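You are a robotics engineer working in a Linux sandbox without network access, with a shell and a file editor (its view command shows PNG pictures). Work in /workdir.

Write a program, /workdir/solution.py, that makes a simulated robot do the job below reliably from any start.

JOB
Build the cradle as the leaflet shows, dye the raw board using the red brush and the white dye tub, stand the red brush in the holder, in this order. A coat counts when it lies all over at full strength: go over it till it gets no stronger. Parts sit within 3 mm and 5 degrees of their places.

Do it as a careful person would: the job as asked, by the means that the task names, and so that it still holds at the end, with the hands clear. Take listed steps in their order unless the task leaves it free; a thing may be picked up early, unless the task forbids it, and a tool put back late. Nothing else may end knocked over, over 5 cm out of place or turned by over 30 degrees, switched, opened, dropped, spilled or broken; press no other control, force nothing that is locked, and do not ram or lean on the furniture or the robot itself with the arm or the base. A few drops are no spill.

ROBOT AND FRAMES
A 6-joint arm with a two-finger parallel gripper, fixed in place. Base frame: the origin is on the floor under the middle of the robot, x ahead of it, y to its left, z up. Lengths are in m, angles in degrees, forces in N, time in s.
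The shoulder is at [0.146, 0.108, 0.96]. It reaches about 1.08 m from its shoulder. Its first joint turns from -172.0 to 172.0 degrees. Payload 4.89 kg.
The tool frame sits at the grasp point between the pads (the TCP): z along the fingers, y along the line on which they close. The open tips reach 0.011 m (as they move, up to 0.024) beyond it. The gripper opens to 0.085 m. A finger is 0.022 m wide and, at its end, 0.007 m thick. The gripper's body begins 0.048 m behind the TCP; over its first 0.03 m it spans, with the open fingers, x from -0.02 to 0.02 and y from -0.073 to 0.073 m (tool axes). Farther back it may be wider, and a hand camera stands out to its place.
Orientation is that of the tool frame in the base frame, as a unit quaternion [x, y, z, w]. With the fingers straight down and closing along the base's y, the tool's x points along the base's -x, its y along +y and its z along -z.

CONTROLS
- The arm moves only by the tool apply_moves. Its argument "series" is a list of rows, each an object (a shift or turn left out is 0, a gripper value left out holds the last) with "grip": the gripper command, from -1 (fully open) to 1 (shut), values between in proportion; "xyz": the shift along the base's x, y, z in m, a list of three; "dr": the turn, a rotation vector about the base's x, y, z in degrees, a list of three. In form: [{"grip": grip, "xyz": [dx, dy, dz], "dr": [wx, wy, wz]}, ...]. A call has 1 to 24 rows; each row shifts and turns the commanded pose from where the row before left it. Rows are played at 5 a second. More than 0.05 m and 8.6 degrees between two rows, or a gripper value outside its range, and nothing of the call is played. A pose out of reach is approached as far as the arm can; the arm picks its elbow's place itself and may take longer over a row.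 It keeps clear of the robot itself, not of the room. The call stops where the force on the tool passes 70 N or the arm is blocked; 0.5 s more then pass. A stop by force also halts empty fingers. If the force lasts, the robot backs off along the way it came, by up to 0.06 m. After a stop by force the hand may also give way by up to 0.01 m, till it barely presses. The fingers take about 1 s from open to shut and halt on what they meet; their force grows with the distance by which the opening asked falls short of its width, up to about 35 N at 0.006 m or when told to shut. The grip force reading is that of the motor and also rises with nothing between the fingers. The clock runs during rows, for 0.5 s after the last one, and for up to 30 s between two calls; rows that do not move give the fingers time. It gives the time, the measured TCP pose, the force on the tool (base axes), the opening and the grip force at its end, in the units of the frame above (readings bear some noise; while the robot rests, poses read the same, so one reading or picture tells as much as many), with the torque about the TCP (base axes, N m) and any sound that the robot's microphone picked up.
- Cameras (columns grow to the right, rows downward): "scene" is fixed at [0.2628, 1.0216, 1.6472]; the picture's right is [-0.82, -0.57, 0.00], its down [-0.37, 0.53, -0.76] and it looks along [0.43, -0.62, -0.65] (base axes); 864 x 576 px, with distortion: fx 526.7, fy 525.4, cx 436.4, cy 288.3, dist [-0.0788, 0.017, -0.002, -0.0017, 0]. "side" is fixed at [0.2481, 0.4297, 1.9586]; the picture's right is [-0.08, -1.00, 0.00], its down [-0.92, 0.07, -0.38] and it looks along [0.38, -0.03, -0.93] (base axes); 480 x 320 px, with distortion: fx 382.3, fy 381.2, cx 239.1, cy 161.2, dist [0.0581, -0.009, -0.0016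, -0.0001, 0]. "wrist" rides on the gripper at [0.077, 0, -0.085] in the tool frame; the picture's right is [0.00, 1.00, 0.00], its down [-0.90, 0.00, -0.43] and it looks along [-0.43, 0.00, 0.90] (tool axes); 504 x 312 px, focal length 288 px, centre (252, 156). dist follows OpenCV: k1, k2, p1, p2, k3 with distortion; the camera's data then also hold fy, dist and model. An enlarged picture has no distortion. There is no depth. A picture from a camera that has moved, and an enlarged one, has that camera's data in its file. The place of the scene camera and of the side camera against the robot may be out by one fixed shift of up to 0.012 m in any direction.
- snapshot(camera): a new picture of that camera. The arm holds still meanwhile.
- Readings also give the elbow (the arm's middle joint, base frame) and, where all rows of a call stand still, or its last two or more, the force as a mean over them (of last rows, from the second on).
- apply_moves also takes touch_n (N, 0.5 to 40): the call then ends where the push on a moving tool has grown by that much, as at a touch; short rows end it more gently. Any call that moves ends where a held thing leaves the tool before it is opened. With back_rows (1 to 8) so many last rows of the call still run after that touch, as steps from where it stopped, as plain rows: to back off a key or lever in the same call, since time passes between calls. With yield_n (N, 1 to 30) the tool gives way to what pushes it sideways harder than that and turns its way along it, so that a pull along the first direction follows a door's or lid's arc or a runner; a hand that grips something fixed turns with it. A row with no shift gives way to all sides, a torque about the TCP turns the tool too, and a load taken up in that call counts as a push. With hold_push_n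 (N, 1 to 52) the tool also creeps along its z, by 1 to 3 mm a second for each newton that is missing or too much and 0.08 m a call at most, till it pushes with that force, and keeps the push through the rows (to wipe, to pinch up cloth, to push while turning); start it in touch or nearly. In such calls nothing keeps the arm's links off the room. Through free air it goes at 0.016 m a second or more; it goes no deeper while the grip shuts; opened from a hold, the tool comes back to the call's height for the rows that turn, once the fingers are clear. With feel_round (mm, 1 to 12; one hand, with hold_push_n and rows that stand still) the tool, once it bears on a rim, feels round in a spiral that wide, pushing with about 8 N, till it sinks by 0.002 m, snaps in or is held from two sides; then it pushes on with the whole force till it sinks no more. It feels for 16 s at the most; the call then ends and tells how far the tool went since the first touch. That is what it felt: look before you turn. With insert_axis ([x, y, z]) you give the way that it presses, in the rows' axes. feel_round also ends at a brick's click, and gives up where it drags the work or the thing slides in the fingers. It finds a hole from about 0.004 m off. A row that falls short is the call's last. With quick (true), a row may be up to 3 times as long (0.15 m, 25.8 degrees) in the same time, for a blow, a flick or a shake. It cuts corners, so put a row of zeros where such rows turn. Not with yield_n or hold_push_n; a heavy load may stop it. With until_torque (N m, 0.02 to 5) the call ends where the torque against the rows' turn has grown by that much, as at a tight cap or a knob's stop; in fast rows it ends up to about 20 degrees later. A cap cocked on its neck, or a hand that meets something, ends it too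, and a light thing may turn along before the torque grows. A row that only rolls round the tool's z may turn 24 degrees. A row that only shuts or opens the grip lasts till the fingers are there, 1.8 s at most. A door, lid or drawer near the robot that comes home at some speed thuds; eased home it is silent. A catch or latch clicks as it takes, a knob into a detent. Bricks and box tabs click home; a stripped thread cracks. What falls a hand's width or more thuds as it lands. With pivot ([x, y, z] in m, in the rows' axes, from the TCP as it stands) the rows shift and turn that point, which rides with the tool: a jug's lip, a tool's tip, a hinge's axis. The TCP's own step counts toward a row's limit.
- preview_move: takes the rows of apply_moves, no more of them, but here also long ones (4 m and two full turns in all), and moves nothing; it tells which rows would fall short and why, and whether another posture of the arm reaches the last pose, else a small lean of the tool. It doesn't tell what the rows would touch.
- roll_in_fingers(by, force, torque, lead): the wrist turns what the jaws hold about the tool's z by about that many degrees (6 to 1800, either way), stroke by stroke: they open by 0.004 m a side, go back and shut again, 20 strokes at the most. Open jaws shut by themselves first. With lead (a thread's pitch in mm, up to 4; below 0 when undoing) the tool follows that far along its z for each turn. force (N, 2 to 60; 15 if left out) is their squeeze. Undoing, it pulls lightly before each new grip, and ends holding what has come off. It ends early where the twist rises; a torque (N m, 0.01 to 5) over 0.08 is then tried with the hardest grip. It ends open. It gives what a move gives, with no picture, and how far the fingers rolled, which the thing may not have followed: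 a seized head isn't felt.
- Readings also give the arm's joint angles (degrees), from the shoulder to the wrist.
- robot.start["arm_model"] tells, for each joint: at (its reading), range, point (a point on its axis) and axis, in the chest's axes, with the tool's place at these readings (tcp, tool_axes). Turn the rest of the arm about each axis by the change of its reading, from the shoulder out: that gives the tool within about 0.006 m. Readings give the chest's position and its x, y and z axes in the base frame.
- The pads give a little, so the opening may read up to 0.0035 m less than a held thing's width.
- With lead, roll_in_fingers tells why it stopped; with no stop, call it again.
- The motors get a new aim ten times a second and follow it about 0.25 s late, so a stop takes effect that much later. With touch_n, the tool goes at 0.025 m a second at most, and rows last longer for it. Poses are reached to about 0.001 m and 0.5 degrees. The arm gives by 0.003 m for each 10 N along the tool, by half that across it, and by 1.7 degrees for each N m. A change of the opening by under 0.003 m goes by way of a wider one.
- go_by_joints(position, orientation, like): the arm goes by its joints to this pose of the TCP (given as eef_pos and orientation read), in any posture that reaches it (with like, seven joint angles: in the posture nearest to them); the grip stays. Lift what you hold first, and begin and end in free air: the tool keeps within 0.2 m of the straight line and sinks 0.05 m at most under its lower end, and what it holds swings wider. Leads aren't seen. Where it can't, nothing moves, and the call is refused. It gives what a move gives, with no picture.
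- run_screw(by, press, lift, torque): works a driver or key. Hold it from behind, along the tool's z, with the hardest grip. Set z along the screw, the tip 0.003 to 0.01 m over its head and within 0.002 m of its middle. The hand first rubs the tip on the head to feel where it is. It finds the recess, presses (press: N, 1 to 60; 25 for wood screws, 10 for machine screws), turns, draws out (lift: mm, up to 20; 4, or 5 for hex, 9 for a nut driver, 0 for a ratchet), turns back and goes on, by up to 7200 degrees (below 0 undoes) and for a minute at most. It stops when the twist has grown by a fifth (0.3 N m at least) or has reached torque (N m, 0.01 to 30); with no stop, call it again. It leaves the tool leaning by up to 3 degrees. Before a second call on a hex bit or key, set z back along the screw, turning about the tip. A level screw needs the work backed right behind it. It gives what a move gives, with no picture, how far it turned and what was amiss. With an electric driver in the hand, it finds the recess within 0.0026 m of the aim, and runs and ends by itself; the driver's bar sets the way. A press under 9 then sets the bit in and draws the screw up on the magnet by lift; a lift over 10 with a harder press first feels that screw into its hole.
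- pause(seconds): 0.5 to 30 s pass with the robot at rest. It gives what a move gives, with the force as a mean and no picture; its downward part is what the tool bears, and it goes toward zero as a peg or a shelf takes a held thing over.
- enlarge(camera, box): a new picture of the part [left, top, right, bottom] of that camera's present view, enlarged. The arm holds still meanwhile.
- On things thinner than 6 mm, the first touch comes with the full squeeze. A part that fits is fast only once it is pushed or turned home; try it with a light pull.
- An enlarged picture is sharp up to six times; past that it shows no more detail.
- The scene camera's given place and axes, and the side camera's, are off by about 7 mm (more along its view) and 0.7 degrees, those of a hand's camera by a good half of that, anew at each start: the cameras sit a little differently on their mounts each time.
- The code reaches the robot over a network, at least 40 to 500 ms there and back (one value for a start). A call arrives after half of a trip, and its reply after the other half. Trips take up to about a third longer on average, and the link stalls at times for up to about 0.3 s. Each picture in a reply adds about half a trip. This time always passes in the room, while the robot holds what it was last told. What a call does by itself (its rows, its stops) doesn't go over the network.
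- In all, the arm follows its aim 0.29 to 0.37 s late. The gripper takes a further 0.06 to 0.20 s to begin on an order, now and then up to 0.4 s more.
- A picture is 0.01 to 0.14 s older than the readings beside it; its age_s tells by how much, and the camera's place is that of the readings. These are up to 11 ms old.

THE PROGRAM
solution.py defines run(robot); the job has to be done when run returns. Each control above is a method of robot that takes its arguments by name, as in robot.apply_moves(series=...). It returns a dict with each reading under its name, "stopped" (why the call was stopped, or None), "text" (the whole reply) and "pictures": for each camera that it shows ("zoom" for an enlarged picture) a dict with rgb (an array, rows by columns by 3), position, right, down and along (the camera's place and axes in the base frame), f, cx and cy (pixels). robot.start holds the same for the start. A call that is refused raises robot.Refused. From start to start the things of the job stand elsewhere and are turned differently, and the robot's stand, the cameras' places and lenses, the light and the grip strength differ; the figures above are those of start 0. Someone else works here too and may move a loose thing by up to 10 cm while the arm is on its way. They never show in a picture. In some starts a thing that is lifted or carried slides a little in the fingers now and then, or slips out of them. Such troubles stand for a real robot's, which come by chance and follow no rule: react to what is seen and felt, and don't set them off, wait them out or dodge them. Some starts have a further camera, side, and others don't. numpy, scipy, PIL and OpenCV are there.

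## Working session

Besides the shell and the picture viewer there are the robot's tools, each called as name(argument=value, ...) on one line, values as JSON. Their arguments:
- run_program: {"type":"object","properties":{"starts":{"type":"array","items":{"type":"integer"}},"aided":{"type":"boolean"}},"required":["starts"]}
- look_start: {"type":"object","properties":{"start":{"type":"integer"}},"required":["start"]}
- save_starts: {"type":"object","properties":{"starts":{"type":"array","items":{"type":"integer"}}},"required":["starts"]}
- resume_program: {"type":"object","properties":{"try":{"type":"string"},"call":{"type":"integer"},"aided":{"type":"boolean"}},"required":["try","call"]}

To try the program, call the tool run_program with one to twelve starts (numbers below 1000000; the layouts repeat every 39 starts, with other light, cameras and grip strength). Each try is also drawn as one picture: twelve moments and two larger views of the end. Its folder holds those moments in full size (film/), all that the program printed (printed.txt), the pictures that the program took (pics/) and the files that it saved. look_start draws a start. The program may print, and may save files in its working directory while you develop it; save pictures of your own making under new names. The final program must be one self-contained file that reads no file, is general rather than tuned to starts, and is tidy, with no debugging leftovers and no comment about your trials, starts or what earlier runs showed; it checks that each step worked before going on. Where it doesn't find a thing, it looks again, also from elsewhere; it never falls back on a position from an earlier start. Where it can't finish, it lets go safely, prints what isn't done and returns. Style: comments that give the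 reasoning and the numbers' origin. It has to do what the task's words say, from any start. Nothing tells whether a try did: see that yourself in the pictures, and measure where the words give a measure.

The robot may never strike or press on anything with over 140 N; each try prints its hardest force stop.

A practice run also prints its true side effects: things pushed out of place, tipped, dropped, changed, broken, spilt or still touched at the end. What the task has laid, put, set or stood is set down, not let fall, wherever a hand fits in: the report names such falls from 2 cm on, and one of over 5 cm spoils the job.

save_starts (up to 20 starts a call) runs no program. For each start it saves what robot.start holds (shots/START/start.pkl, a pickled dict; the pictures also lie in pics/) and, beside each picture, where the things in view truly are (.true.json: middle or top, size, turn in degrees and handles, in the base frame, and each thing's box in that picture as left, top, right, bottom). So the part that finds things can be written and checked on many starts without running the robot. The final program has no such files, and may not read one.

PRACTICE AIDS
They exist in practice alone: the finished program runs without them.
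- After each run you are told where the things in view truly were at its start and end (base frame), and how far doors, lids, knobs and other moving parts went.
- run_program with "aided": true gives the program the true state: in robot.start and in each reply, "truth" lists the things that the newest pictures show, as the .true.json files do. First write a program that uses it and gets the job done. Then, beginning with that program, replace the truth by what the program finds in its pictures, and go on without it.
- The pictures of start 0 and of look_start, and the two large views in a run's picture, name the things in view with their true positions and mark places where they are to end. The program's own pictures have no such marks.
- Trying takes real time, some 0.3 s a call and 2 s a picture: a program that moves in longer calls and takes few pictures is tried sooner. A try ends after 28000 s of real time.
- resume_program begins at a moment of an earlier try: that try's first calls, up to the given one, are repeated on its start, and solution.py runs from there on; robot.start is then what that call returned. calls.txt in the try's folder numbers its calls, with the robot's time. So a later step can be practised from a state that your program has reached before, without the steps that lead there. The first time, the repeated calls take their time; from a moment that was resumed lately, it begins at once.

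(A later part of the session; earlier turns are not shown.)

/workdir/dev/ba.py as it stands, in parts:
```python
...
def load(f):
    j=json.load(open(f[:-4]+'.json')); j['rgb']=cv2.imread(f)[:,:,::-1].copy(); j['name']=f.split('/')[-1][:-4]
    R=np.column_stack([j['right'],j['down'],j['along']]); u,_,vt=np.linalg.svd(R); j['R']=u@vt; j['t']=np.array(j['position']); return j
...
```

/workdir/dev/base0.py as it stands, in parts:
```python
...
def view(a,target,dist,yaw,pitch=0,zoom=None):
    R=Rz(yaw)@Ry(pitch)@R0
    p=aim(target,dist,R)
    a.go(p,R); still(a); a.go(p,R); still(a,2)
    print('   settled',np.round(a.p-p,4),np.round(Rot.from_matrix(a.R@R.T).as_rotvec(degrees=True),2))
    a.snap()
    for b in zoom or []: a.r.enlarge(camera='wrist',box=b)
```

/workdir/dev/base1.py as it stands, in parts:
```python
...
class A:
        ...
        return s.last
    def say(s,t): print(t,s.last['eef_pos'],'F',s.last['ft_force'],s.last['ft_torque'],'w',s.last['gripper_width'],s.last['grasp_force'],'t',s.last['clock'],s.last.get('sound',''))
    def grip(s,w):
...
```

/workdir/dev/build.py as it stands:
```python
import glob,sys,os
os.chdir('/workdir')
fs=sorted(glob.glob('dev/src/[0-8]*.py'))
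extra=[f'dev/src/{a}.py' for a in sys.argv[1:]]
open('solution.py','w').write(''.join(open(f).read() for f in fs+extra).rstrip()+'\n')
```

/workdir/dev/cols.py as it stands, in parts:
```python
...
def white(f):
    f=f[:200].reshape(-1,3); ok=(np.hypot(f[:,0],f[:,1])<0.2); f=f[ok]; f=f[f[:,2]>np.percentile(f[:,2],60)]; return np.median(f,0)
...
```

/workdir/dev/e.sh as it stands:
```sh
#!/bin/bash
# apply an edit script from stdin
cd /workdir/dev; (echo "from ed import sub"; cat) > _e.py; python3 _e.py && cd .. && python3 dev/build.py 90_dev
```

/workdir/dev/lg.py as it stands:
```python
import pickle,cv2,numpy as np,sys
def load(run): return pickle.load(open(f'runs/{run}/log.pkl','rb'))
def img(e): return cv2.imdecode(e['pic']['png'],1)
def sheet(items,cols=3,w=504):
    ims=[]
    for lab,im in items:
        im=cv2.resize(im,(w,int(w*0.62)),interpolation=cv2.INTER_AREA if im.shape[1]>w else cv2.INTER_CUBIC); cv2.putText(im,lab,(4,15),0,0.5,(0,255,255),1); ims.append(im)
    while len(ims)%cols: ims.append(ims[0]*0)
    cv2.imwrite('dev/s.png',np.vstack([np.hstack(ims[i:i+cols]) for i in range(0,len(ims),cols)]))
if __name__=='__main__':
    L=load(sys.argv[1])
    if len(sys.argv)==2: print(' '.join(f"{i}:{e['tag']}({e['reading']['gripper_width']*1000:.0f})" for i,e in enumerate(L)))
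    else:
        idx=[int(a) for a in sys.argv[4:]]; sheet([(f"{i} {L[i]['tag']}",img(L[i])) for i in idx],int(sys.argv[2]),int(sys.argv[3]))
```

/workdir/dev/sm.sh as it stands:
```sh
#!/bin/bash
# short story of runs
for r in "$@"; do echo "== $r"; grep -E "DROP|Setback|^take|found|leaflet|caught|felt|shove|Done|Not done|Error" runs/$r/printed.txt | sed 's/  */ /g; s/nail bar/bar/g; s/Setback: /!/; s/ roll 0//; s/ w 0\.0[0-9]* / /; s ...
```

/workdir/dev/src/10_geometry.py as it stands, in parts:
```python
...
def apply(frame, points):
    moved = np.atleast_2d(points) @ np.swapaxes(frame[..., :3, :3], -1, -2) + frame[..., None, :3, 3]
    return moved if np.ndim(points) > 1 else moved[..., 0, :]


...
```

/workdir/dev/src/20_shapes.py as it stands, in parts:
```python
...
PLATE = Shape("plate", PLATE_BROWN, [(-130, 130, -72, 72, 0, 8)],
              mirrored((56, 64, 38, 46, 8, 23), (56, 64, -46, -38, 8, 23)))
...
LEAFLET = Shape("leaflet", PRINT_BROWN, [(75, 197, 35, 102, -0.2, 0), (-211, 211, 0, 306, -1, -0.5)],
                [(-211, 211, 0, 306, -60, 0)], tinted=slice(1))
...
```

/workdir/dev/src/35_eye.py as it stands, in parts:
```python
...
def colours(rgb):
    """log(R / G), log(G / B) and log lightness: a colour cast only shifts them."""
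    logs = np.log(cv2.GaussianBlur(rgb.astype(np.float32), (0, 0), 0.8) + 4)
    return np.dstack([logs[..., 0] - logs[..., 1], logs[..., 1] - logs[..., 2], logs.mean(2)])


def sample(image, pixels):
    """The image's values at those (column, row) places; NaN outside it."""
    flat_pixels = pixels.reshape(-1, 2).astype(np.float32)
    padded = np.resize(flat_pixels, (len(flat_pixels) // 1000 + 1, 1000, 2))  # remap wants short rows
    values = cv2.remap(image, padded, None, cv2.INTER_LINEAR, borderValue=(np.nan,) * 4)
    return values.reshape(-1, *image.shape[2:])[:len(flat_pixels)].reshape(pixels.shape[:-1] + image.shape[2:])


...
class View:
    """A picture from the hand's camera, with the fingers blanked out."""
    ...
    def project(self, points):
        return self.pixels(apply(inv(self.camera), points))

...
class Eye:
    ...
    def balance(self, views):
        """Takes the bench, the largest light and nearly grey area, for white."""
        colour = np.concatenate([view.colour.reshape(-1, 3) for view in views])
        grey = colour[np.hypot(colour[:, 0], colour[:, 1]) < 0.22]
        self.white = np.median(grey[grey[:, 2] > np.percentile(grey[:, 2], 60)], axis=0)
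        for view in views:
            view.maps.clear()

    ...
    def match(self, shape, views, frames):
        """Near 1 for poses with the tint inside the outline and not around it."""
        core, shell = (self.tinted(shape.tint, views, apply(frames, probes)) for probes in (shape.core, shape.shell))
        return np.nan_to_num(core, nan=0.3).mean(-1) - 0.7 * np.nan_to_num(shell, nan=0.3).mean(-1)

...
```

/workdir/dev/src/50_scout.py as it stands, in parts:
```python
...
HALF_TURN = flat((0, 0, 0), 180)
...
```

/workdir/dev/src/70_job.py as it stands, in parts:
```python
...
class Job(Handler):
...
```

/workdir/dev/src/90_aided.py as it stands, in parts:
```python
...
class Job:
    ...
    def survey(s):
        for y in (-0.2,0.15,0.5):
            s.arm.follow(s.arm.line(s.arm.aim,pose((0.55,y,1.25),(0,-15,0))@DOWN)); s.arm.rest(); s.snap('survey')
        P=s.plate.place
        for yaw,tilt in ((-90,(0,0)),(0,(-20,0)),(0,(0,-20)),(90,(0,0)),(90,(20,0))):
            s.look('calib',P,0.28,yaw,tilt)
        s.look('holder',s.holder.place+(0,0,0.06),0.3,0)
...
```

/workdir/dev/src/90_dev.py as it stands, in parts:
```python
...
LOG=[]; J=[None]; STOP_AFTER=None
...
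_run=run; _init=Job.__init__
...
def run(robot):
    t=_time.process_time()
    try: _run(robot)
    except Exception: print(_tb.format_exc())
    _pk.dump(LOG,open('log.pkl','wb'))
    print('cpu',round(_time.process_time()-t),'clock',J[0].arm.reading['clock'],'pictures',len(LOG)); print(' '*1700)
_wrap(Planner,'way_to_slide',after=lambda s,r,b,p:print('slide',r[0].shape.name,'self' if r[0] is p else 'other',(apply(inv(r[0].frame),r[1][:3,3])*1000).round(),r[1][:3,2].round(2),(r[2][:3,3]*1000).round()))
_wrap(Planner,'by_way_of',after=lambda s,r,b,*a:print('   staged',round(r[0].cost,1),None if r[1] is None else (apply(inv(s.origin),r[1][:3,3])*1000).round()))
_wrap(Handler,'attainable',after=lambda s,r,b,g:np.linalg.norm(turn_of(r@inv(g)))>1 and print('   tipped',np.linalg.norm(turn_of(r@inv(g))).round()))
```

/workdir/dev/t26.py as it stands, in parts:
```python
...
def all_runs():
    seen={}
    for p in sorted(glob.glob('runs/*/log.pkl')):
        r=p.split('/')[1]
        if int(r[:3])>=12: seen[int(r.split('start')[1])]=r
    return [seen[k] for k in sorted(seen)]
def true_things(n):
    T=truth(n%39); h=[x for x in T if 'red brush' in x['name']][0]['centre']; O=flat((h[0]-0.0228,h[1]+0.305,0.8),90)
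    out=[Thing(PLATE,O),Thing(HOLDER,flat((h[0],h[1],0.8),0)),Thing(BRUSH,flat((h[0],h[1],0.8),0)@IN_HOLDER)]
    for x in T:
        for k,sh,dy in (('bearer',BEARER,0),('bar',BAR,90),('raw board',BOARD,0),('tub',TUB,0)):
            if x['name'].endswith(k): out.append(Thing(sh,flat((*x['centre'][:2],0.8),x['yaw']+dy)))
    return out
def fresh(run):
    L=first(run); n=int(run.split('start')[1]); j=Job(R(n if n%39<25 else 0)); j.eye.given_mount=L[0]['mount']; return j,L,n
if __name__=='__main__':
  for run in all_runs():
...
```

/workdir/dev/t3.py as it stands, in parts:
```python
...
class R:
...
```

save_starts(starts=[195,196,197,198,199,200,201,202,203,204,210,211,212,213,214,215,216,217,218,219])

```text
shots/195: start.pkl, pics/000_scene.true.json, pics/000_wrist.true.json, pics/000_side.true.json
shots/196: start.pkl, pics/000_scene.true.json, pics/000_wrist.true.json, pics/000_side.true.json
shots/197: start.pkl, pics/000_scene.true.json, pics/000_wrist.true.json, pics/000_side.true.json
shots/198: start.pkl, pics/000_scene.true.json, pics/000_wrist.true.json, pics/000_side.true.json
shots/199: start.pkl, pics/000_scene.true.json, pics/000_wrist.true.json, pics/000_side.true.json
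shots/200: start.pkl, pics/000_scene.true.json, pics/000_wrist.true.json, pics/000_side.true.json
shots/201: start.pkl, pics/000_scene.true.json, pics/000_wrist.true.json, pics/000_side.true.json
shots/202: start.pkl, pics/000_scene.true.json, pics/000_wrist.true.json, pics/000_side.true.json
shots/203: start.pkl, pics/000_scene.true.json, pics/000_wrist.true.json, pics/000_side.true.json
shots/204: start.pkl, pics/000_scene.true.json, pics/000_wrist.true.json, pics/000_side.true.json
shots/210: start.pkl, pics/000_scene.true.json, pics/000_wrist.true.json, pics/000_side.true.json
shots/211: start.pkl, pics/000_scene.true.json, pics/000_wrist.true.json, pics/000_side.true.json
shots/212: start.pkl, pics/000_scene.true.json, pics/000_wrist.true.json, pics/000_side.true.json
shots/213: start.pkl, pics/000_scene.true.json, pics/000_wrist.true.json, pics/000_side.true.json
shots/214: start.pkl, pics/000_scene.true.json, pics/000_wrist.true.json, pics/000_side.true.json
shots/215: start.pkl, pics/000_scene.true.json, pics/000_wrist.true.json, pics/000_side.true.json
shots/216: start.pkl, pics/000_scene.true.json, pics/000_wrist.true.json, pics/000_side.true.json
shots/217: start.pkl, pics/000_scene.true.json, pics/000_wrist.true.json, pics/000_side.true.json
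shots/218: start.pkl, pics/000_scene.true.json, pics/000_wrist.true.json, pics/000_side.true.json
shots/219: start.pkl, pics/000_scene.true.json, pics/000_wrist.true.json, pics/000_side.true.json
```

save_starts(starts=[234,235,236,237,238,244,245,246,247,248,249,250,251,252,253,254,255,256,257,258])

```text
shots/234: start.pkl, pics/000_scene.true.json, pics/000_wrist.true.json, pics/000_side.true.json
shots/235: start.pkl, pics/000_scene.true.json, pics/000_wrist.true.json, pics/000_side.true.json
shots/236: start.pkl, pics/000_scene.true.json, pics/000_wrist.true.json, pics/000_side.true.json
shots/237: start.pkl, pics/000_scene.true.json, pics/000_wrist.true.json, pics/000_side.true.json
shots/238: start.pkl, pics/000_scene.true.json, pics/000_wrist.true.json, pics/000_side.true.json
shots/244: start.pkl, pics/000_scene.true.json, pics/000_wrist.true.json, pics/000_side.true.json
shots/245: start.pkl, pics/000_scene.true.json, pics/000_wrist.true.json, pics/000_side.true.json
shots/246: start.pkl, pics/000_scene.true.json, pics/000_wrist.true.json, pics/000_side.true.json
shots/247: start.pkl, pics/000_scene.true.json, pics/000_wrist.true.json, pics/000_side.true.json
shots/248: start.pkl, pics/000_scene.true.json, pics/000_wrist.true.json, pics/000_side.true.json
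shots/249: start.pkl, pics/000_scene.true.json, pics/000_wrist.true.json, pics/000_side.true.json
shots/250: start.pkl, pics/000_scene.true.json, pics/000_wrist.true.json, pics/000_side.true.json
shots/251: start.pkl, pics/000_scene.true.json, pics/000_wrist.true.json, pics/000_side.true.json
shots/252: start.pkl, pics/000_scene.true.json, pics/000_wrist.true.json, pics/000_side.true.json
shots/253: start.pkl, pics/000_scene.true.json, pics/000_wrist.true.json, pics/000_side.true.json
shots/254: start.pkl, pics/000_scene.true.json, pics/000_wrist.true.json, pics/000_side.true.json
shots/255: start.pkl, pics/000_scene.true.json, pics/000_wrist.true.json, pics/000_side.true.json
shots/256: start.pkl, pics/000_scene.true.json, pics/000_wrist.true.json, pics/000_side.true.json
shots/257: start.pkl, pics/000_scene.true.json, pics/000_wrist.true.json, pics/000_side.true.json
shots/258: start.pkl, pics/000_scene.true.json, pics/000_wrist.true.json, pics/000_side.true.json
```

save_starts(starts=[278,279,280,281,282,283,284,285,286,287,288,289,290,291,292,293,294,295,296,297])

```text
shots/278: start.pkl, pics/000_scene.true.json, pics/000_wrist.true.json, pics/000_side.true.json
shots/279: start.pkl, pics/000_scene.true.json, pics/000_wrist.true.json, pics/000_side.true.json
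shots/280: start.pkl, pics/000_scene.true.json, pics/000_wrist.true.json, pics/000_side.true.json
shots/281: start.pkl, pics/000_scene.true.json, pics/000_wrist.true.json, pics/000_side.true.json
shots/282: start.pkl, pics/000_scene.true.json, pics/000_wrist.true.json, pics/000_side.true.json
shots/283: start.pkl, pics/000_scene.true.json, pics/000_wrist.true.json, pics/000_side.true.json
shots/284: start.pkl, pics/000_scene.true.json, pics/000_wrist.true.json, pics/000_side.true.json
shots/285: start.pkl, pics/000_scene.true.json, pics/000_wrist.true.json, pics/000_side.true.json
shots/286: start.pkl, pics/000_scene.true.json, pics/000_wrist.true.json, pics/000_side.true.json
shots/287: start.pkl, pics/000_scene.true.json, pics/000_wrist.true.json, pics/000_side.true.json
shots/288: start.pkl, pics/000_scene.true.json, pics/000_wrist.true.json, pics/000_side.true.json
shots/289: start.pkl, pics/000_scene.true.json, pics/000_wrist.true.json, pics/000_side.true.json
shots/290: start.pkl, pics/000_scene.true.json, pics/000_wrist.true.json, pics/000_side.true.json
shots/291: start.pkl, pics/000_scene.true.json, pics/000_wrist.true.json, pics/000_side.true.json
shots/292: start.pkl, pics/000_scene.true.json, pics/000_wrist.true.json, pics/000_side.true.json
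shots/293: start.pkl, pics/000_scene.true.json, pics/000_wrist.true.json, pics/000_side.true.json
shots/294: start.pkl, pics/000_scene.true.json, pics/000_wrist.true.json, pics/000_side.true.json
shots/295: start.pkl, pics/000_scene.true.json, pics/000_wrist.true.json, pics/000_side.true.json
shots/296: start.pkl, pics/000_scene.true.json, pics/000_wrist.true.json, pics/000_side.true.json
shots/297: start.pkl, pics/000_scene.true.json, pics/000_wrist.true.json, pics/000_side.true.json
```

save_starts(starts=[312,313,314,315,316,317,318,319,320,321,322,323,324,325,326,327,328,329,330,331])

```text
shots/312: start.pkl, pics/000_scene.true.json, pics/000_wrist.true.json, pics/000_side.true.json
shots/313: start.pkl, pics/000_scene.true.json, pics/000_wrist.true.json, pics/000_side.true.json
shots/314: start.pkl, pics/000_scene.true.json, pics/000_wrist.true.json, pics/000_side.true.json
shots/315: start.pkl, pics/000_scene.true.json, pics/000_wrist.true.json, pics/000_side.true.json
shots/316: start.pkl, pics/000_scene.true.json, pics/000_wrist.true.json, pics/000_side.true.json
shots/317: start.pkl, pics/000_scene.true.json, pics/000_wrist.true.json, pics/000_side.true.json
shots/318: start.pkl, pics/000_scene.true.json, pics/000_wrist.true.json, pics/000_side.true.json
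shots/319: start.pkl, pics/000_scene.true.json, pics/000_wrist.true.json, pics/000_side.true.json
shots/320: start.pkl, pics/000_scene.true.json, pics/000_wrist.true.json, pics/000_side.true.json
shots/321: start.pkl, pics/000_scene.true.json, pics/000_wrist.true.json, pics/000_side.true.json
shots/322: start.pkl, pics/000_scene.true.json, pics/000_wrist.true.json, pics/000_side.true.json
shots/323: start.pkl, pics/000_scene.true.json, pics/000_wrist.true.json, pics/000_side.true.json
shots/324: start.pkl, pics/000_scene.true.json, pics/000_wrist.true.json, pics/000_side.true.json
shots/325: start.pkl, pics/000_scene.true.json, pics/000_wrist.true.json, pics/000_side.true.json
shots/326: start.pkl, pics/000_scene.true.json, pics/000_wrist.true.json, pics/000_side.true.json
shots/327: start.pkl, pics/000_scene.true.json, pics/000_wrist.true.json, pics/000_side.true.json
shots/328: start.pkl, pics/000_scene.true.json, pics/000_wrist.true.json, pics/000_side.true.json
shots/329: start.pkl, pics/000_scene.true.json, pics/000_wrist.true.json, pics/000_side.true.json
shots/330: start.pkl, pics/000_scene.true.json, pics/000_wrist.true.json, pics/000_side.true.json
shots/331: start.pkl, pics/000_scene.true.json, pics/000_wrist.true.json, pics/000_side.true.json
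```

save_starts(starts=[356,357,358,359,360,361,362,363,364,365,366,367,368,369,370,371,372,373,374,375])

```text
shots/356: start.pkl, pics/000_scene.true.json, pics/000_wrist.true.json, pics/000_side.true.json
shots/357: start.pkl, pics/000_scene.true.json, pics/000_wrist.true.json, pics/000_side.true.json
shots/358: start.pkl, pics/000_scene.true.json, pics/000_wrist.true.json, pics/000_side.true.json
shots/359: start.pkl, pics/000_scene.true.json, pics/000_wrist.true.json, pics/000_side.true.json
shots/360: start.pkl, pics/000_scene.true.json, pics/000_wrist.true.json, pics/000_side.true.json
shots/361: start.pkl, pics/000_scene.true.json, pics/000_wrist.true.json, pics/000_side.true.json
shots/362: start.pkl, pics/000_scene.true.json, pics/000_wrist.true.json, pics/000_side.true.json
shots/363: start.pkl, pics/000_scene.true.json, pics/000_wrist.true.json, pics/000_side.true.json
shots/364: start.pkl, pics/000_scene.true.json, pics/000_wrist.true.json, pics/000_side.true.json
shots/365: start.pkl, pics/000_scene.true.json, pics/000_wrist.true.json, pics/000_side.true.json
shots/366: start.pkl, pics/000_scene.true.json, pics/000_wrist.true.json, pics/000_side.true.json
shots/367: start.pkl, pics/000_scene.true.json, pics/000_wrist.true.json, pics/000_side.true.json
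shots/368: start.pkl, pics/000_scene.true.json, pics/000_wrist.true.json, pics/000_side.true.json
shots/369: start.pkl, pics/000_scene.true.json, pics/000_wrist.true.json, pics/000_side.true.json
shots/370: start.pkl, pics/000_scene.true.json, pics/000_wrist.true.json, pics/000_side.true.json
shots/371: start.pkl, pics/000_scene.true.json, pics/000_wrist.true.json, pics/000_side.true.json
shots/372: start.pkl, pics/000_scene.true.json, pics/000_wrist.true.json, pics/000_side.true.json
shots/373: start.pkl, pics/000_scene.true.json, pics/000_wrist.true.json, pics/000_side.true.json
shots/374: start.pkl, pics/000_scene.true.json, pics/000_wrist.true.json, pics/000_side.true.json
shots/375: start.pkl, pics/000_scene.true.json, pics/000_wrist.true.json, pics/000_side.true.json
```

save_starts(starts=[390,391,392,393,394,395,396,397,398,399,400,401,402,403,404,410,411,412,413,414])

```text
shots/390: start.pkl, pics/000_scene.true.json, pics/000_wrist.true.json, pics/000_side.true.json
shots/391: start.pkl, pics/000_scene.true.json, pics/000_wrist.true.json, pics/000_side.true.json
shots/392: start.pkl, pics/000_scene.true.json, pics/000_wrist.true.json, pics/000_side.true.json
shots/393: start.pkl, pics/000_scene.true.json, pics/000_wrist.true.json, pics/000_side.true.json
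shots/394: start.pkl, pics/000_scene.true.json, pics/000_wrist.true.json, pics/000_side.true.json
shots/395: start.pkl, pics/000_scene.true.json, pics/000_wrist.true.json, pics/000_side.true.json
shots/396: start.pkl, pics/000_scene.true.json, pics/000_wrist.true.json, pics/000_side.true.json
shots/397: start.pkl, pics/000_scene.true.json, pics/000_wrist.true.json, pics/000_side.true.json
shots/398: start.pkl, pics/000_scene.true.json, pics/000_wrist.true.json, pics/000_side.true.json
shots/399: start.pkl, pics/000_scene.true.json, pics/000_wrist.true.json, pics/000_side.true.json
shots/400: start.pkl, pics/000_scene.true.json, pics/000_wrist.true.json, pics/000_side.true.json
shots/401: start.pkl, pics/000_scene.true.json, pics/000_wrist.true.json, pics/000_side.true.json
shots/402: start.pkl, pics/000_scene.true.json, pics/000_wrist.true.json, pics/000_side.true.json
shots/403: start.pkl, pics/000_scene.true.json, pics/000_wrist.true.json, pics/000_side.true.json
shots/404: start.pkl, pics/000_scene.true.json, pics/000_wrist.true.json, pics/000_side.true.json
shots/410: start.pkl, pics/000_scene.true.json, pics/000_wrist.true.json, pics/000_side.true.json
shots/411: start.pkl, pics/000_scene.true.json, pics/000_wrist.true.json, pics/000_side.true.json
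shots/412: start.pkl, pics/000_scene.true.json, pics/000_wrist.true.json, pics/000_side.true.json
shots/413: start.pkl, pics/000_scene.true.json, pics/000_wrist.true.json, pics/000_side.true.json
shots/414: start.pkl, pics/000_scene.true.json, pics/000_wrist.true.json, pics/000_side.true.json
```

```bash
cd /workdir; cat > dev/t27.py <<'EOF'
import glob,cv2,numpy as np,pickle
rows=[]
for d in glob.glob('shots/*'):
    n=int(d.split('/')[1]); st=pickle.load(open(d+'/start.pkl','rb')); im=st['pictures']['wrist']['rgb'].astype(np.float32)
    l=np.log(cv2.GaussianBlur(im,(0,0),.8)+4); g=np.hypot(l[...,0]-l[...,1],l[...,1]-l[...,2])<0.25; Y=l.mean(2); m=g&(Y>np.percentile(Y[g],70))
    w=np.median(im[m],axis=0); gr=im.mean(2); hp=gr-cv2.GaussianBlur(gr,(0,0),1); noise=np.median(abs(hp[m]))/w.mean()*100
    a=abs(cv2.Laplacian(gr,cv2.CV_32F)); b=abs(cv2.Laplacian(cv2.GaussianBlur(gr,(0,0),1.5),cv2.CV_32F))
    rows.append((n,*w,w.mean(),(im.max(2)>=253).mean()*100,(im.min(2)>=250).mean()*100,noise,np.percentile(a,99)/np.percentile(b,99),100*np.log(w[0]/w[1]),100*np.log(w[1]/w[2])))
A=np.array(rows); np.set_printoptions(suppress=True,precision=1,linewidth=150); print(len(A))
for k,name in ((4,'bright'),(5,'clip'),(7,'noise'),(8,'sharp'),(9,'RG'),(10,'GB')):
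    o=np.argsort(A[:,k]); f=lambda I:' '.join(f'{int(A[i,0])}:{A[i,k]:.3g}' for i in I); print(name,'med',np.median(A[:,k]).round(2),'| low',f(o[:9 if k==4 else 4]),'| high',f(o[-10 if k in(4,5) else -4:]))
print(A[np.argsort(A[:,5])[-6:],:7])
EOF
python3 dev/t27.py
```

```text
185
bright med 173.33 | low 213:106 8:117 282:125 129:127 160:128 11:128 161:128 119:129 214:129 | high 374:218 157:219 363:220 121:223 118:227 313:228 283:247 81:247 357:254 120:255
clip med 0.02 | low 219:0 396:0 176:0 165:0 | high 313:6.72 280:7.05 363:7.16 218:7.82 178:9.49 118:10.3 81:19.3 283:21.7 357:23.5 120:31.8
noise med 0.57 | low 120:0.159 357:0.204 283:0.267 81:0.279 | high 13:1.59 322:1.69 287:1.75 197:1.89
sharp med 5.37 | low 117:2.73 19:2.75 249:2.8 23:2.81 | high 391:11 131:11.1 295:11.2 10:11.7
RG med 4.91 | low 81:-7.38 200:-3.56 321:-2.62 280:-2.39 | high 371:13.5 282:14.1 204:14.4 195:17.6
GB med 4.8 | low 200:-4.4 18:-3.16 367:-2.47 166:-2.16 | high 24:11.3 23:11.4 199:12.9 282:15.5
[[178.  235.  220.  199.  218.    9.5   0. ]
 [118.  247.  224.  211.  227.3  10.3   0. ]
 [ 81.  235.  253.  254.  247.3  19.3   3.5]
 [283.  255.  251.  236.  247.3  21.7   4.8]
 [357.  255.  254.  253.  254.   23.5  15.6]
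 [120.  255.  255.  254.  254.7  31.8  21.2]]
```

```bash
cd /workdir; python3 - <<'EOF'
import sys; sys.path[:0]=['dev']
import lg,pickle
lg.sheet([(str(n),pickle.load(open(f'shots/{n}/start.pkl','rb'))['pictures']['wrist']['rgb'][:,:,::-1].copy()) for n in (120,357,283,213,282,197,195,117,8)],3,504)
EOF
```

```text
(no output)
```

View /workdir/dev/s.png

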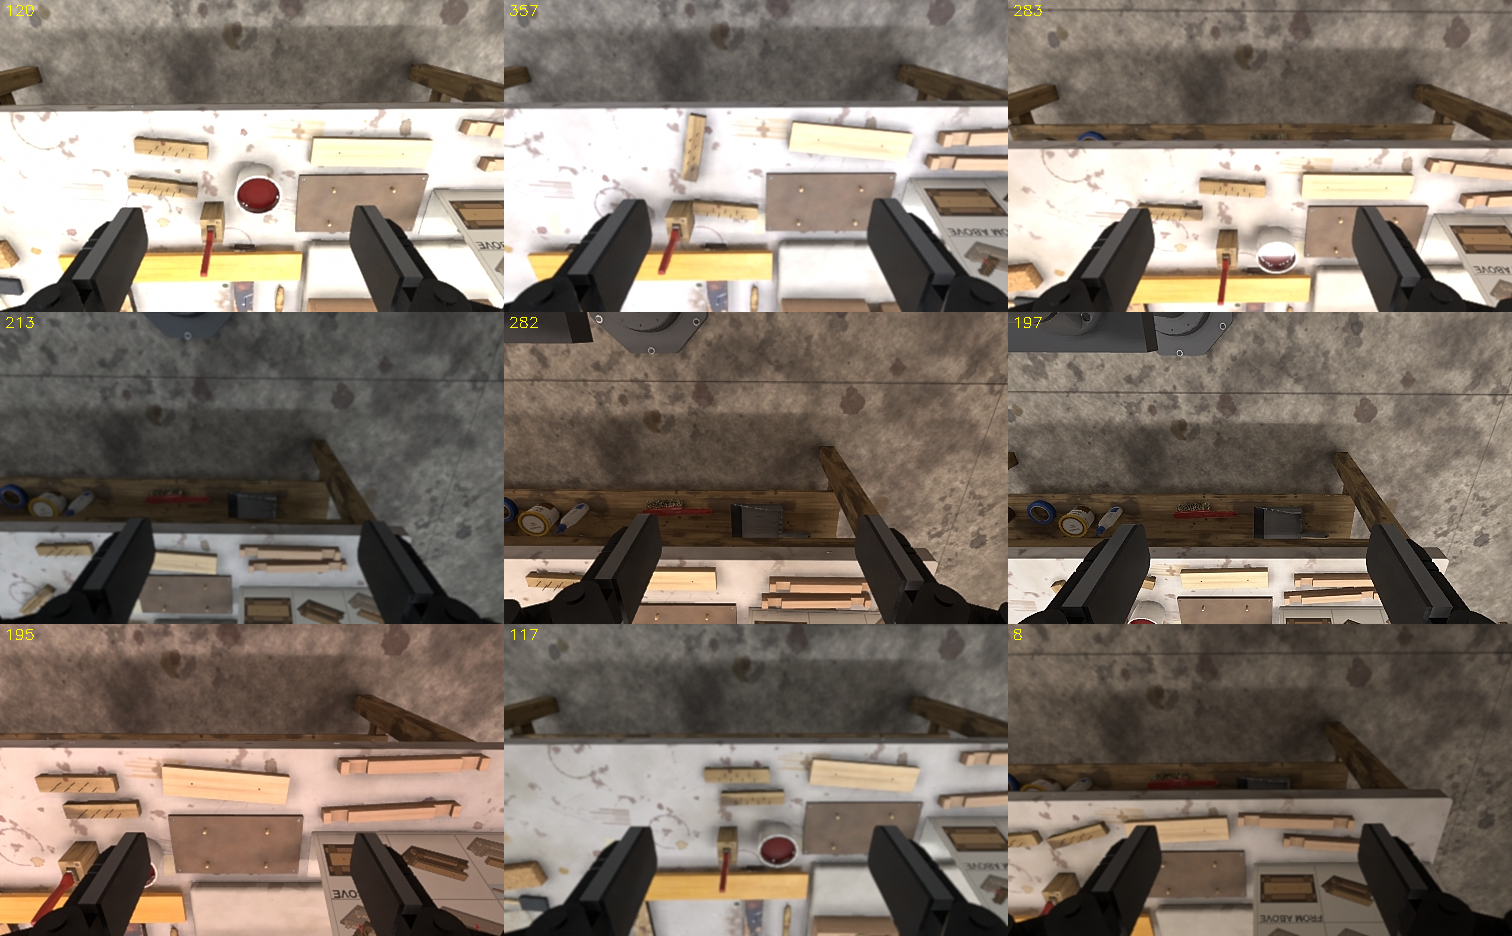

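```bash
cd /workdir; cat > dev/t28.py <<'EOF'
import sys; sys.path[:0]=['.','dev']
from t26 import *
rows=[]; runs={int(r.split('start')[1]):r for r in all_runs()}
for d in glob.glob('shots/*'):
    n=int(d.split('/')[1]); r=R(0); r.start=pickle.load(open(d+'/start.pkl','rb')); j=Job(r); v=View(j.eye,r.start['pictures']['wrist'],0.085); O=true_things(n)[0].frame
    P=apply(O,[(u,w,0) for u in np.arange(-.6,.5,.01) for w in np.arange(-.05,.17,.01)]); c=sample(v.rgb.astype(np.float32)+v.blank[...,None],v.project(P)); c=c[np.isfinite(c[:,0])]
    if len(c)<50: continue
    w=np.percentile(c,70,axis=0); sw=0
    if n in runs:
        try: j,L,_=fresh(runs[n]); j.eye.balance([view(j,e) for e in L[:3]]); sw=np.exp(j.eye.white[2])-4
        except Exception: pass
    rows.append((n,*w,(c.max(1)>252).mean()*100,(c.min(1)>250).mean()*100,sw))
A=np.array(rows); print(len(A)); o=np.argsort(A[:,4]+A[:,5]+A[:,1:4].mean(1)/100)
print('high',[tuple(map(int,a)) for a in A[o[-16:]]]); print('low',[tuple(map(int,a[:4])) for a in A[o[:8]]])
print('start vs sweep',[(int(a[0]),int(a[1:4].mean()),int(a[6])) for a in A[o] if a[6]])
EOF
python3 dev/t28.py
```

```text
185
high [(179, 221, 206, 193, 7, 0, 0), (282, 229, 187, 156, 7, 0, 0), (195, 225, 185, 165, 12, 0, 0), (199, 237, 206, 178, 12, 0, 0), (313, 241, 225, 209, 12, 0, 0), (394, 240, 214, 190, 18, 0, 0), (118, 244, 217, 199, 19, 0, 0), (127, 235, 212, 187, 22, 0, 0), (363, 248, 230, 213, 23, 0, 0), (178, 252, 237, 208, 30, 0, 0), (218, 253, 233, 205, 31, 3, 0), (81, 230, 247, 245, 32, 8, 239), (283, 254, 246, 224, 40, 8, 0), (357, 254, 251, 245, 38, 25, 0), (120, 254, 254, 244, 43, 24, 0), (280, 254, 254, 254, 47, 42, 0)]
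low [(290, 137, 133, 135), (404, 151, 140, 128), (8, 162, 142, 123), (164, 154, 145, 133), (0, 163, 148, 132), (326, 157, 147, 140), (161, 162, 149, 139), (135, 149, 152, 149)]
start vs sweep [(8, 142, 164), (0, 148, 144), (24, 152, 193), (6, 152, 157), (15, 159, 170), (10, 163, 161), (5, 165, 169), (16, 167, 171), (3, 176, 165), (22, 178, 174), (11, 181, 181), (4, 182, 186), (23, 183, 186), (18, 188, 177), (19, 190, 173), (20, 203, 182), (2, 204, 190), (9, 211, 186), (17, 211, 183), (14, 213, 214), (12, 199, 175), (21, 197, 187), (7, 198, 180), (13, 189, 190), (1, 205, 186), (81, 241, 239)]
```

```bash
cd /workdir; cat > dev/t29.py <<'EOF'
import sys; sys.path[:0]=['.','dev']
from t26 import *
for run in sys.argv[1:]:
    L=lg.load(run); out=[]; cast=[]
    for e in L:
        im=lg.img(e)[:,:,::-1]; c=colours(im).reshape(-1,3); g=c[np.hypot(c[:,0],c[:,1])<0.22]; w=np.median(g[g[:,2]>np.percentile(g[:,2],80)],axis=0); out.append(int(np.exp(w[2]))); cast.append(w[:2])
    print(run,out[:40],(np.ptp(cast,axis=0)*100).round())
EOF
python3 dev/t29.py 032_start81 028_start54 032_start87 032_start91; python3 - <<'EOF'
import sys; sys.path[:0]=['dev']
import lg
A=lg.load('028_start54'); B=lg.load('032_start87')
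lg.sheet([(f'54 {i}',lg.img(A[i])) for i in (1,5,9,40)]+[(f'87 {i}',lg.img(B[i])) for i in (1,29,41,50)],4,400)
EOF
```

```text
032_start81 [251, 247, 238, 242, 245, 254, 249] [4. 3.]
028_start54 [97, 88, 87, 85, 90, 92, 91, 86, 77, 82, 77, 84, 88, 76, 80, 78, 75, 101, 89, 83, 71, 83, 95, 93, 100, 91, 87, 92, 78, 79, 81, 90, 88, 88, 85, 85, 91, 85, 95, 92] [2. 4.]
032_start87 [234, 254, 221, 211, 229, 216, 216, 235, 168, 170, 183, 225, 229, 200, 180, 194, 219, 214, 231, 230, 213, 233, 220, 211, 203, 202, 194, 214, 201, 214, 198, 224, 236, 211, 206, 223, 236, 233, 246, 237] [ 9. 15.]
032_start91 [153, 161, 148, 156, 161, 164, 159, 160, 118, 119, 132, 146, 164, 142, 135, 122, 114, 169, 140, 145, 145, 159, 159, 151, 151, 159, 148, 153, 159, 136, 133, 131, 161, 169, 170, 153, 166, 171, 160, 161] [2. 3.]
```

View /workdir/dev/s.png

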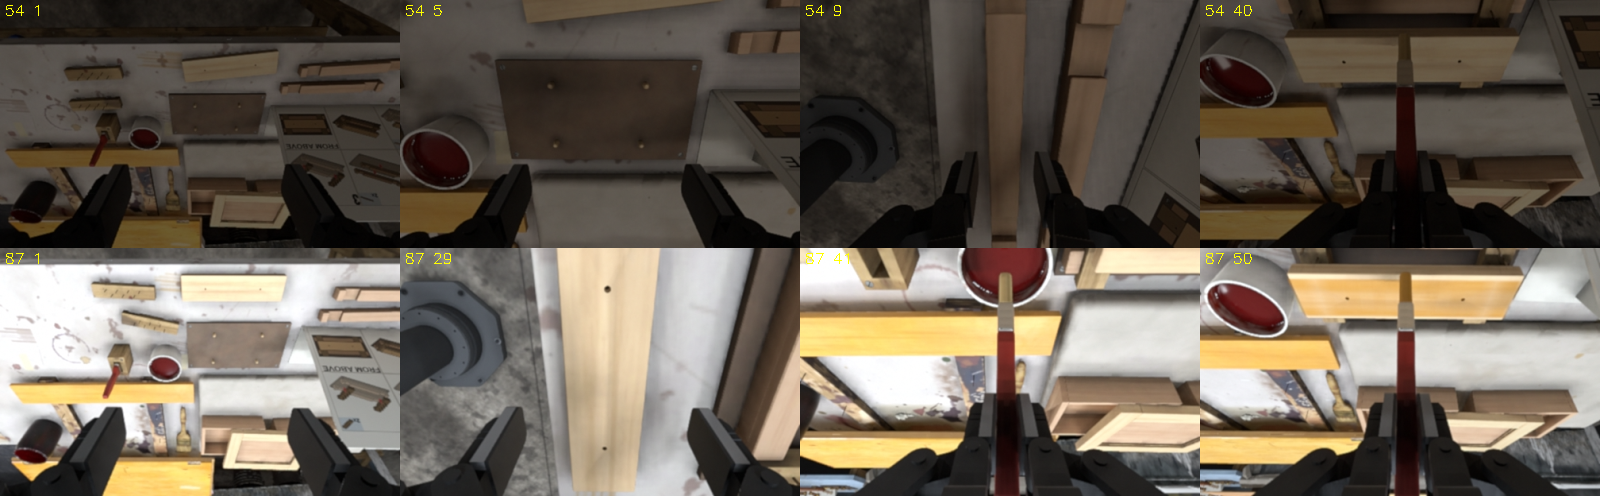

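```bash
cd /workdir; cat > dev/t30.py <<'EOF'
# replay of surveys with the pictures brightened till the bench reads LEVEL
import sys; sys.path[:0]=['.','dev']
from t26 import *
import io,contextlib
def bview(j,e,g):
    p=dict(e['pic']); p['rgb']=np.clip(lg.img(e)[:,:,::-1]*g,0,255).astype(np.uint8); return View(j.eye,p,e['reading']['gripper_width'])
def replay(run,level,cast=(1,1,1)):
    j,L,n=fresh(run); j.eye.balance([view(j,e) for e in L[:3]]); w0=j.eye.white.copy(); g=(level/np.exp(w0[2]) if level else 1)*np.array(cast); w0[:2]+=-np.diff(np.log(cast))
    sw=[e for e in L if e['tag']=='sweep']; cl=[e for e in L if e['tag']=='survey'] or sw[3:]+sw[:1]
    j.sweep=lambda x,z,pl:[bview(j,e,g) for e in (sw[:3] if len(pl)==3 else sw[3:])]; j.look_at=lambda *a:bview(j,cl.pop(0),g); s=''
    try:
        with contextlib.redirect_stdout(io.StringIO()): j.survey()
    except Trouble as e: s=' !'+str(e)
    T=true_things(n); err=[min(np.linalg.norm(t.place-x.place) for x in T if x.shape is t.shape)*1000 for t in j.things if t.shape is not LEAFLET]
    V=[bview(j,e,g) for e in sw[:3]]
    return f"{n} dw {((j.eye.white-w0)[:2]*100).round(1)} front {j.plan.front:.3f} err {max(err,default=0):.1f} m "+' '.join(f'{j.eye.match(t.shape,V,t.frame)*10:.0f}' for t in j.things)+s
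if __name__=='__main__':
    runs={int(r.split('start')[1]):r for r in all_runs()}
    for level in eval(sys.argv[1]):
        for n in eval(sys.argv[2]): print(level,replay(runs[n],level),flush=True)
EOF
python3 dev/build.py 90_dev; (python3 dev/t30.py "[0,250,285]" "[79,88,80]" > dev/o1.txt 2>&1; cat dev/o1.txt)
dev/e.sh <<'EOF'
sub('35','''        self.colour = colours(self.rgb) + self.blank[..., None]
''','''        self.colour = colours(self.rgb) + self.blank[..., None]
        self.clipped = cv2.GaussianBlur(self.rgb, (0, 0), 0.8) > 247
''')
sub('35','''            values = np.degrees(''','''            # In a bright picture only white clips in blue. Where wood clips in green, its yellow (0.2 in full)
            # reads too low; where it clips at all, its hue could be that of any wood.
            yellow = np.where(self.clipped[..., 1], np.maximum(yellow, np.clip(3 * yellow, 0, 0.2)), yellow)
            yellow = np.where(self.clipped[..., 2], 0, yellow)
            red = np.where(self.clipped.any(2), yellow / np.tan(np.radians(max(np.mean(tint[0]), 45))), red)
            values = np.degrees(''')
sub('35','''        """Takes the bench, the largest light and nearly grey area, for white."""
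        colour = np.concatenate([view.colour.reshape(-1, 3) for view in views])
        grey = colour[np.hypot(colour[:, 0], colour[:, 1]) < 0.22]
        self.white = np.median(grey[grey[:, 2] > np.percentile(grey[:, 2], 60)], axis=0)
''','''        """Takes the bench, the largest light and nearly grey area, for white."""
        colour = np.concatenate([view.colour.reshape(-1, 3) for view in views])
        clipped = np.concatenate([view.clipped.any(2).ravel() for view in views])
        for limit in (0.25, 0.15, 0.1):  # grey is what is near the cast found so far
            grey = np.linalg.norm((colour - self.white)[:, :2], axis=1) < limit
            sound = colour[grey & ~clipped]  # a clipped pixel tells nothing of the cast
            self.white[:2] = np.median(sound[sound[:, 2] > np.percentile(sound[:, 2], 60), :2], axis=0)
            self.white[2] = np.nanpercentile(colour[grey | clipped, 2], 80)
''')
EOF
echo; python3 dev/t30.py "[0,250,285]" "[79,88,80]" & python3 dev/t30.py "[0]" "[81,87,54]"; wait
```

```text
0 79 dw [0. 0.] front 0.185 err 1.6 m 7 9 5 8 10 8 6 5 7 6
0 88 dw [0. 0.] front 0.205 err 11.5 m 7 10 6 7 4 7 6 6 6 6
0 80 dw [0. 0.] front 0.205 err 12.1 m 6 8 4 8 9 6 5 4 7 7
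250 79 dw [-0.4 -0.1] front 0.185 err 1.6 m 7 9 5 8 10 !did not find the board
250 88 dw [-5.4 -0.2] front 0.205 err 1.2 m 3 10 3 6 4 !did not find the board
250 80 dw [-0.8  1.3] front 0.205 err 12.3 m 4 7 4 8 9 !did not find the board
285 79 dw [-1.2 -0.7] front 0.185 err 2.0 m 7 9 5 8 10 !did not find the board
Traceback (most recent call last):
  File "/workdir/dev/t30.py", line 20, in <module>
    for n in eval(sys.argv[2]): print(level,replay(runs[n],level),flush=True)
                                            ~~~~~~^^^^^^^^^^^^^^^
  File "/workdir/dev/t30.py", line 12, in replay
    with contextlib.redirect_stdout(io.StringIO()): j.survey()
                                                    ~~~~~~~~^^
  File "/workdir/solution.py", line 1730, in wrapped
    b=before(self,*a,**k) if before else None; r=f(self,*a,**k)
                                                 ~^^^^^^^^^^^^^
  File "/workdir/solution.py", line 1111, in survey
    self.lay_out(plate, views)
    ~~~~~~~~~~~~^^^^^^^^^^^^^^
  File "/workdir/solution.py", line 1085, in lay_out
    self.plan.front = depths[white > 0.6 * white.max()].max()
                      ~~~~~~~~~~~~~~~~~~~~~~~~~~~~~~~~~~~~~^^
ValueError: zero-size array to reduction operation maximum which has no identity

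0 79 dw [0. 0.] front 0.185 err 1.6 m 7 9 5 8 10 8 6 5 7 6
0 81 dw [0. 0.] front 0.190 err 13.6 m 6 6 4 7 9 6 4 4 6 5
0 88 dw [0. 0.] front 0.205 err 11.5 m 7 10 6 7 4 7 6 6 6 6
0 87 dw [0. 0.] front 0.205 err 11.7 m 6 8 4 7 9 7 5 5 7 5
0 80 dw [0. 0.] front 0.205 err 12.2 m 6 8 4 8 9 6 5 5 7 7
0 54 dw [0. 0.] front 0.205 err 13.2 m 6 9 5 5 6 6 6 6 6 6
250 79 dw [0.3 0.3] front 0.185 err 1.6 m 7 9 5 8 10 6 6 4 7 6
250 88 dw [0.6 3.4] front 0.205 err 32.2 m 5 9 6 7 4 5 3 !did not find the bearer
250 80 dw [0.3 0.6] front 0.205 err 12.1 m 6 8 4 8 9 5 4 4 7 7
285 79 dw [0.3 2.1] front 0.185 err 1.9 m 5 9 4 8 9 !did not find the board
285 88 dw [1.1 4.2] front 0.200 err 11.5 m 4 9 5 7 4 !did not find the board
285 80 dw [0.4 2.6] front 0.205 err 12.3 m 3 6 4 8 9 3 !did not find the bearer
```

```bash
cd /workdir; dev/e.sh <<'EOF'
sub('20','PLATE_BROWN = (33, 52), (0.11, 0.23), (-1.5, -0.35)','''PLATE_BROWN = (24, 54), (0.09, 0.24), (-1.5, -0.25)
PLATE_COLOUR = np.array([0.118, 0.110, -0.6])  # the middle of that tint, as `colours` gives it''')
sub('35','''    def tinted(self, tint, views, points):''','''    def balance_on(self, plate, views):
        """The more of the pictures is clipped, the more white is told from the plate, which is too dark to clip."""
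        top = apply(plate, PLATE.core * (0.7, 0.7, 1))
        colour = np.nanmedian(np.concatenate([sample(view.colour, view.project(top)) for view in views]), axis=0)
        share = np.mean([view.clipped.any(2) for view in views])
        self.white += min(share / 0.2, 1) * (colour - PLATE_COLOUR - self.white)

    def tinted(self, tint, views, points):''')
sub('35','''        for view in views:
            view.maps.clear()
''','')
sub('35','''        if tint not in self.maps:
''','''        key = tint, tuple(self.eye.white)
        if key not in self.maps:
''')
sub('35','''            self.maps[tint] = np.prod([np.clip(0.5 + np.minimum(value - low, high - value) / soft, 0, 1)
                                       for value, (low, high), soft in zip(values, tint, (6, 0.05, 0.3))], axis=0)
        return self.maps[tint]''','''            self.maps[key] = np.prod([np.clip(0.5 + np.minimum(value - low, high - value) / soft, 0, 1)
                                      for value, (low, high), soft in zip(values, tint, (6, 0.05, 0.3))], axis=0)
        return self.maps[key]''')
sub('50','''            plate.frame = plate.frame @ HALF_TURN
''','''            plate.frame = plate.frame @ HALF_TURN
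        self.eye.balance_on(plate.frame, views)
''')
EOF
python3 - <<'EOF'
p='/workdir/dev/src/90_dev.py'; s=open(p).read()
s=s.replace('''    t=_time.process_time()
    try: _run(robot)
    except Exception: print(_tb.format_exc())
''','''    t=_time.process_time()
    with open('log.txt','w') as f, contextlib.redirect_stdout(f):
        try: _run(robot)
        except Exception: print(_tb.format_exc().rstrip())
    T=open('log.txt').read(); print(T.split('\\n')[-2][:100],'| setbacks',T.count('Setback'))
''').replace('''    print('cpu',round(_time.process_time()-t),'clock',J[0].arm.reading['clock'],'pictures',len(LOG)); print(' '*1700)
''','')
open(p,'w').write(s)
p='/workdir/dev/t30.py'; s=open(p).read()
s=s.replace("np.linalg.norm(t.place-x.place)","np.linalg.norm(t.centre-x.centre)"); open(p,'w').write(s)
EOF
sed -i 's/printed.txt/log.txt/' dev/sm.sh; python3 dev/build.py 90_dev;  python3 dev/t30.py "[250,285]" "[79,88,80]" > dev/o1.txt & python3 dev/t30.py "[0]" "[81,87,54]"; python3 dev/t30.py "[270]" "[79,88,80]"; wait; cat dev/o1.txt
```

```text
0 81 dw [-1.3 -1.4] front 0.185 err 3.7 m 8 7 4 8 9 8 7 6 7 5
0 87 dw [ 0.1 -0. ] front 0.205 err 2.7 m 7 8 4 6 9 7 5 5 7 5
0 54 dw [0. 0.] front 0.205 err 2.9 m 7 9 5 5 6 6 6 6 6 6
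270 79 dw [0.3 0.3] front 0.185 err 2.0 m 8 9 5 8 10 5 5 4 7 6
270 88 dw [1.3 2. ] front 0.200 err 1.2 m 7 10 6 6 4 4 4 4 6 6
270 80 dw [0.7 0.2] front 0.205 err 1.6 m 7 8 4 8 9 6 3 3 7 7
250 79 dw [0.2 0.3] front 0.185 err 1.6 m 8 9 5 8 10 7 6 4 7 6
250 88 dw [1.3 1.9] front 0.200 err 1.2 m 7 10 6 6 4 5 4 4 6 6
250 80 dw [0.7 0.2] front 0.205 err 1.8 m 7 8 4 8 9 5 5 4 7 7
285 79 dw [0.3 0.4] front 0.185 err 2.0 m 8 9 5 8 9 3 6 5 7 6
285 88 dw [1.3 1.9] front 0.200 err 1.1 m 7 10 5 6 4 !did not find the board
285 80 dw [0.7 0.3] front 0.205 err 1.7 m 7 8 4 8 9 4 3 3 6 6
```

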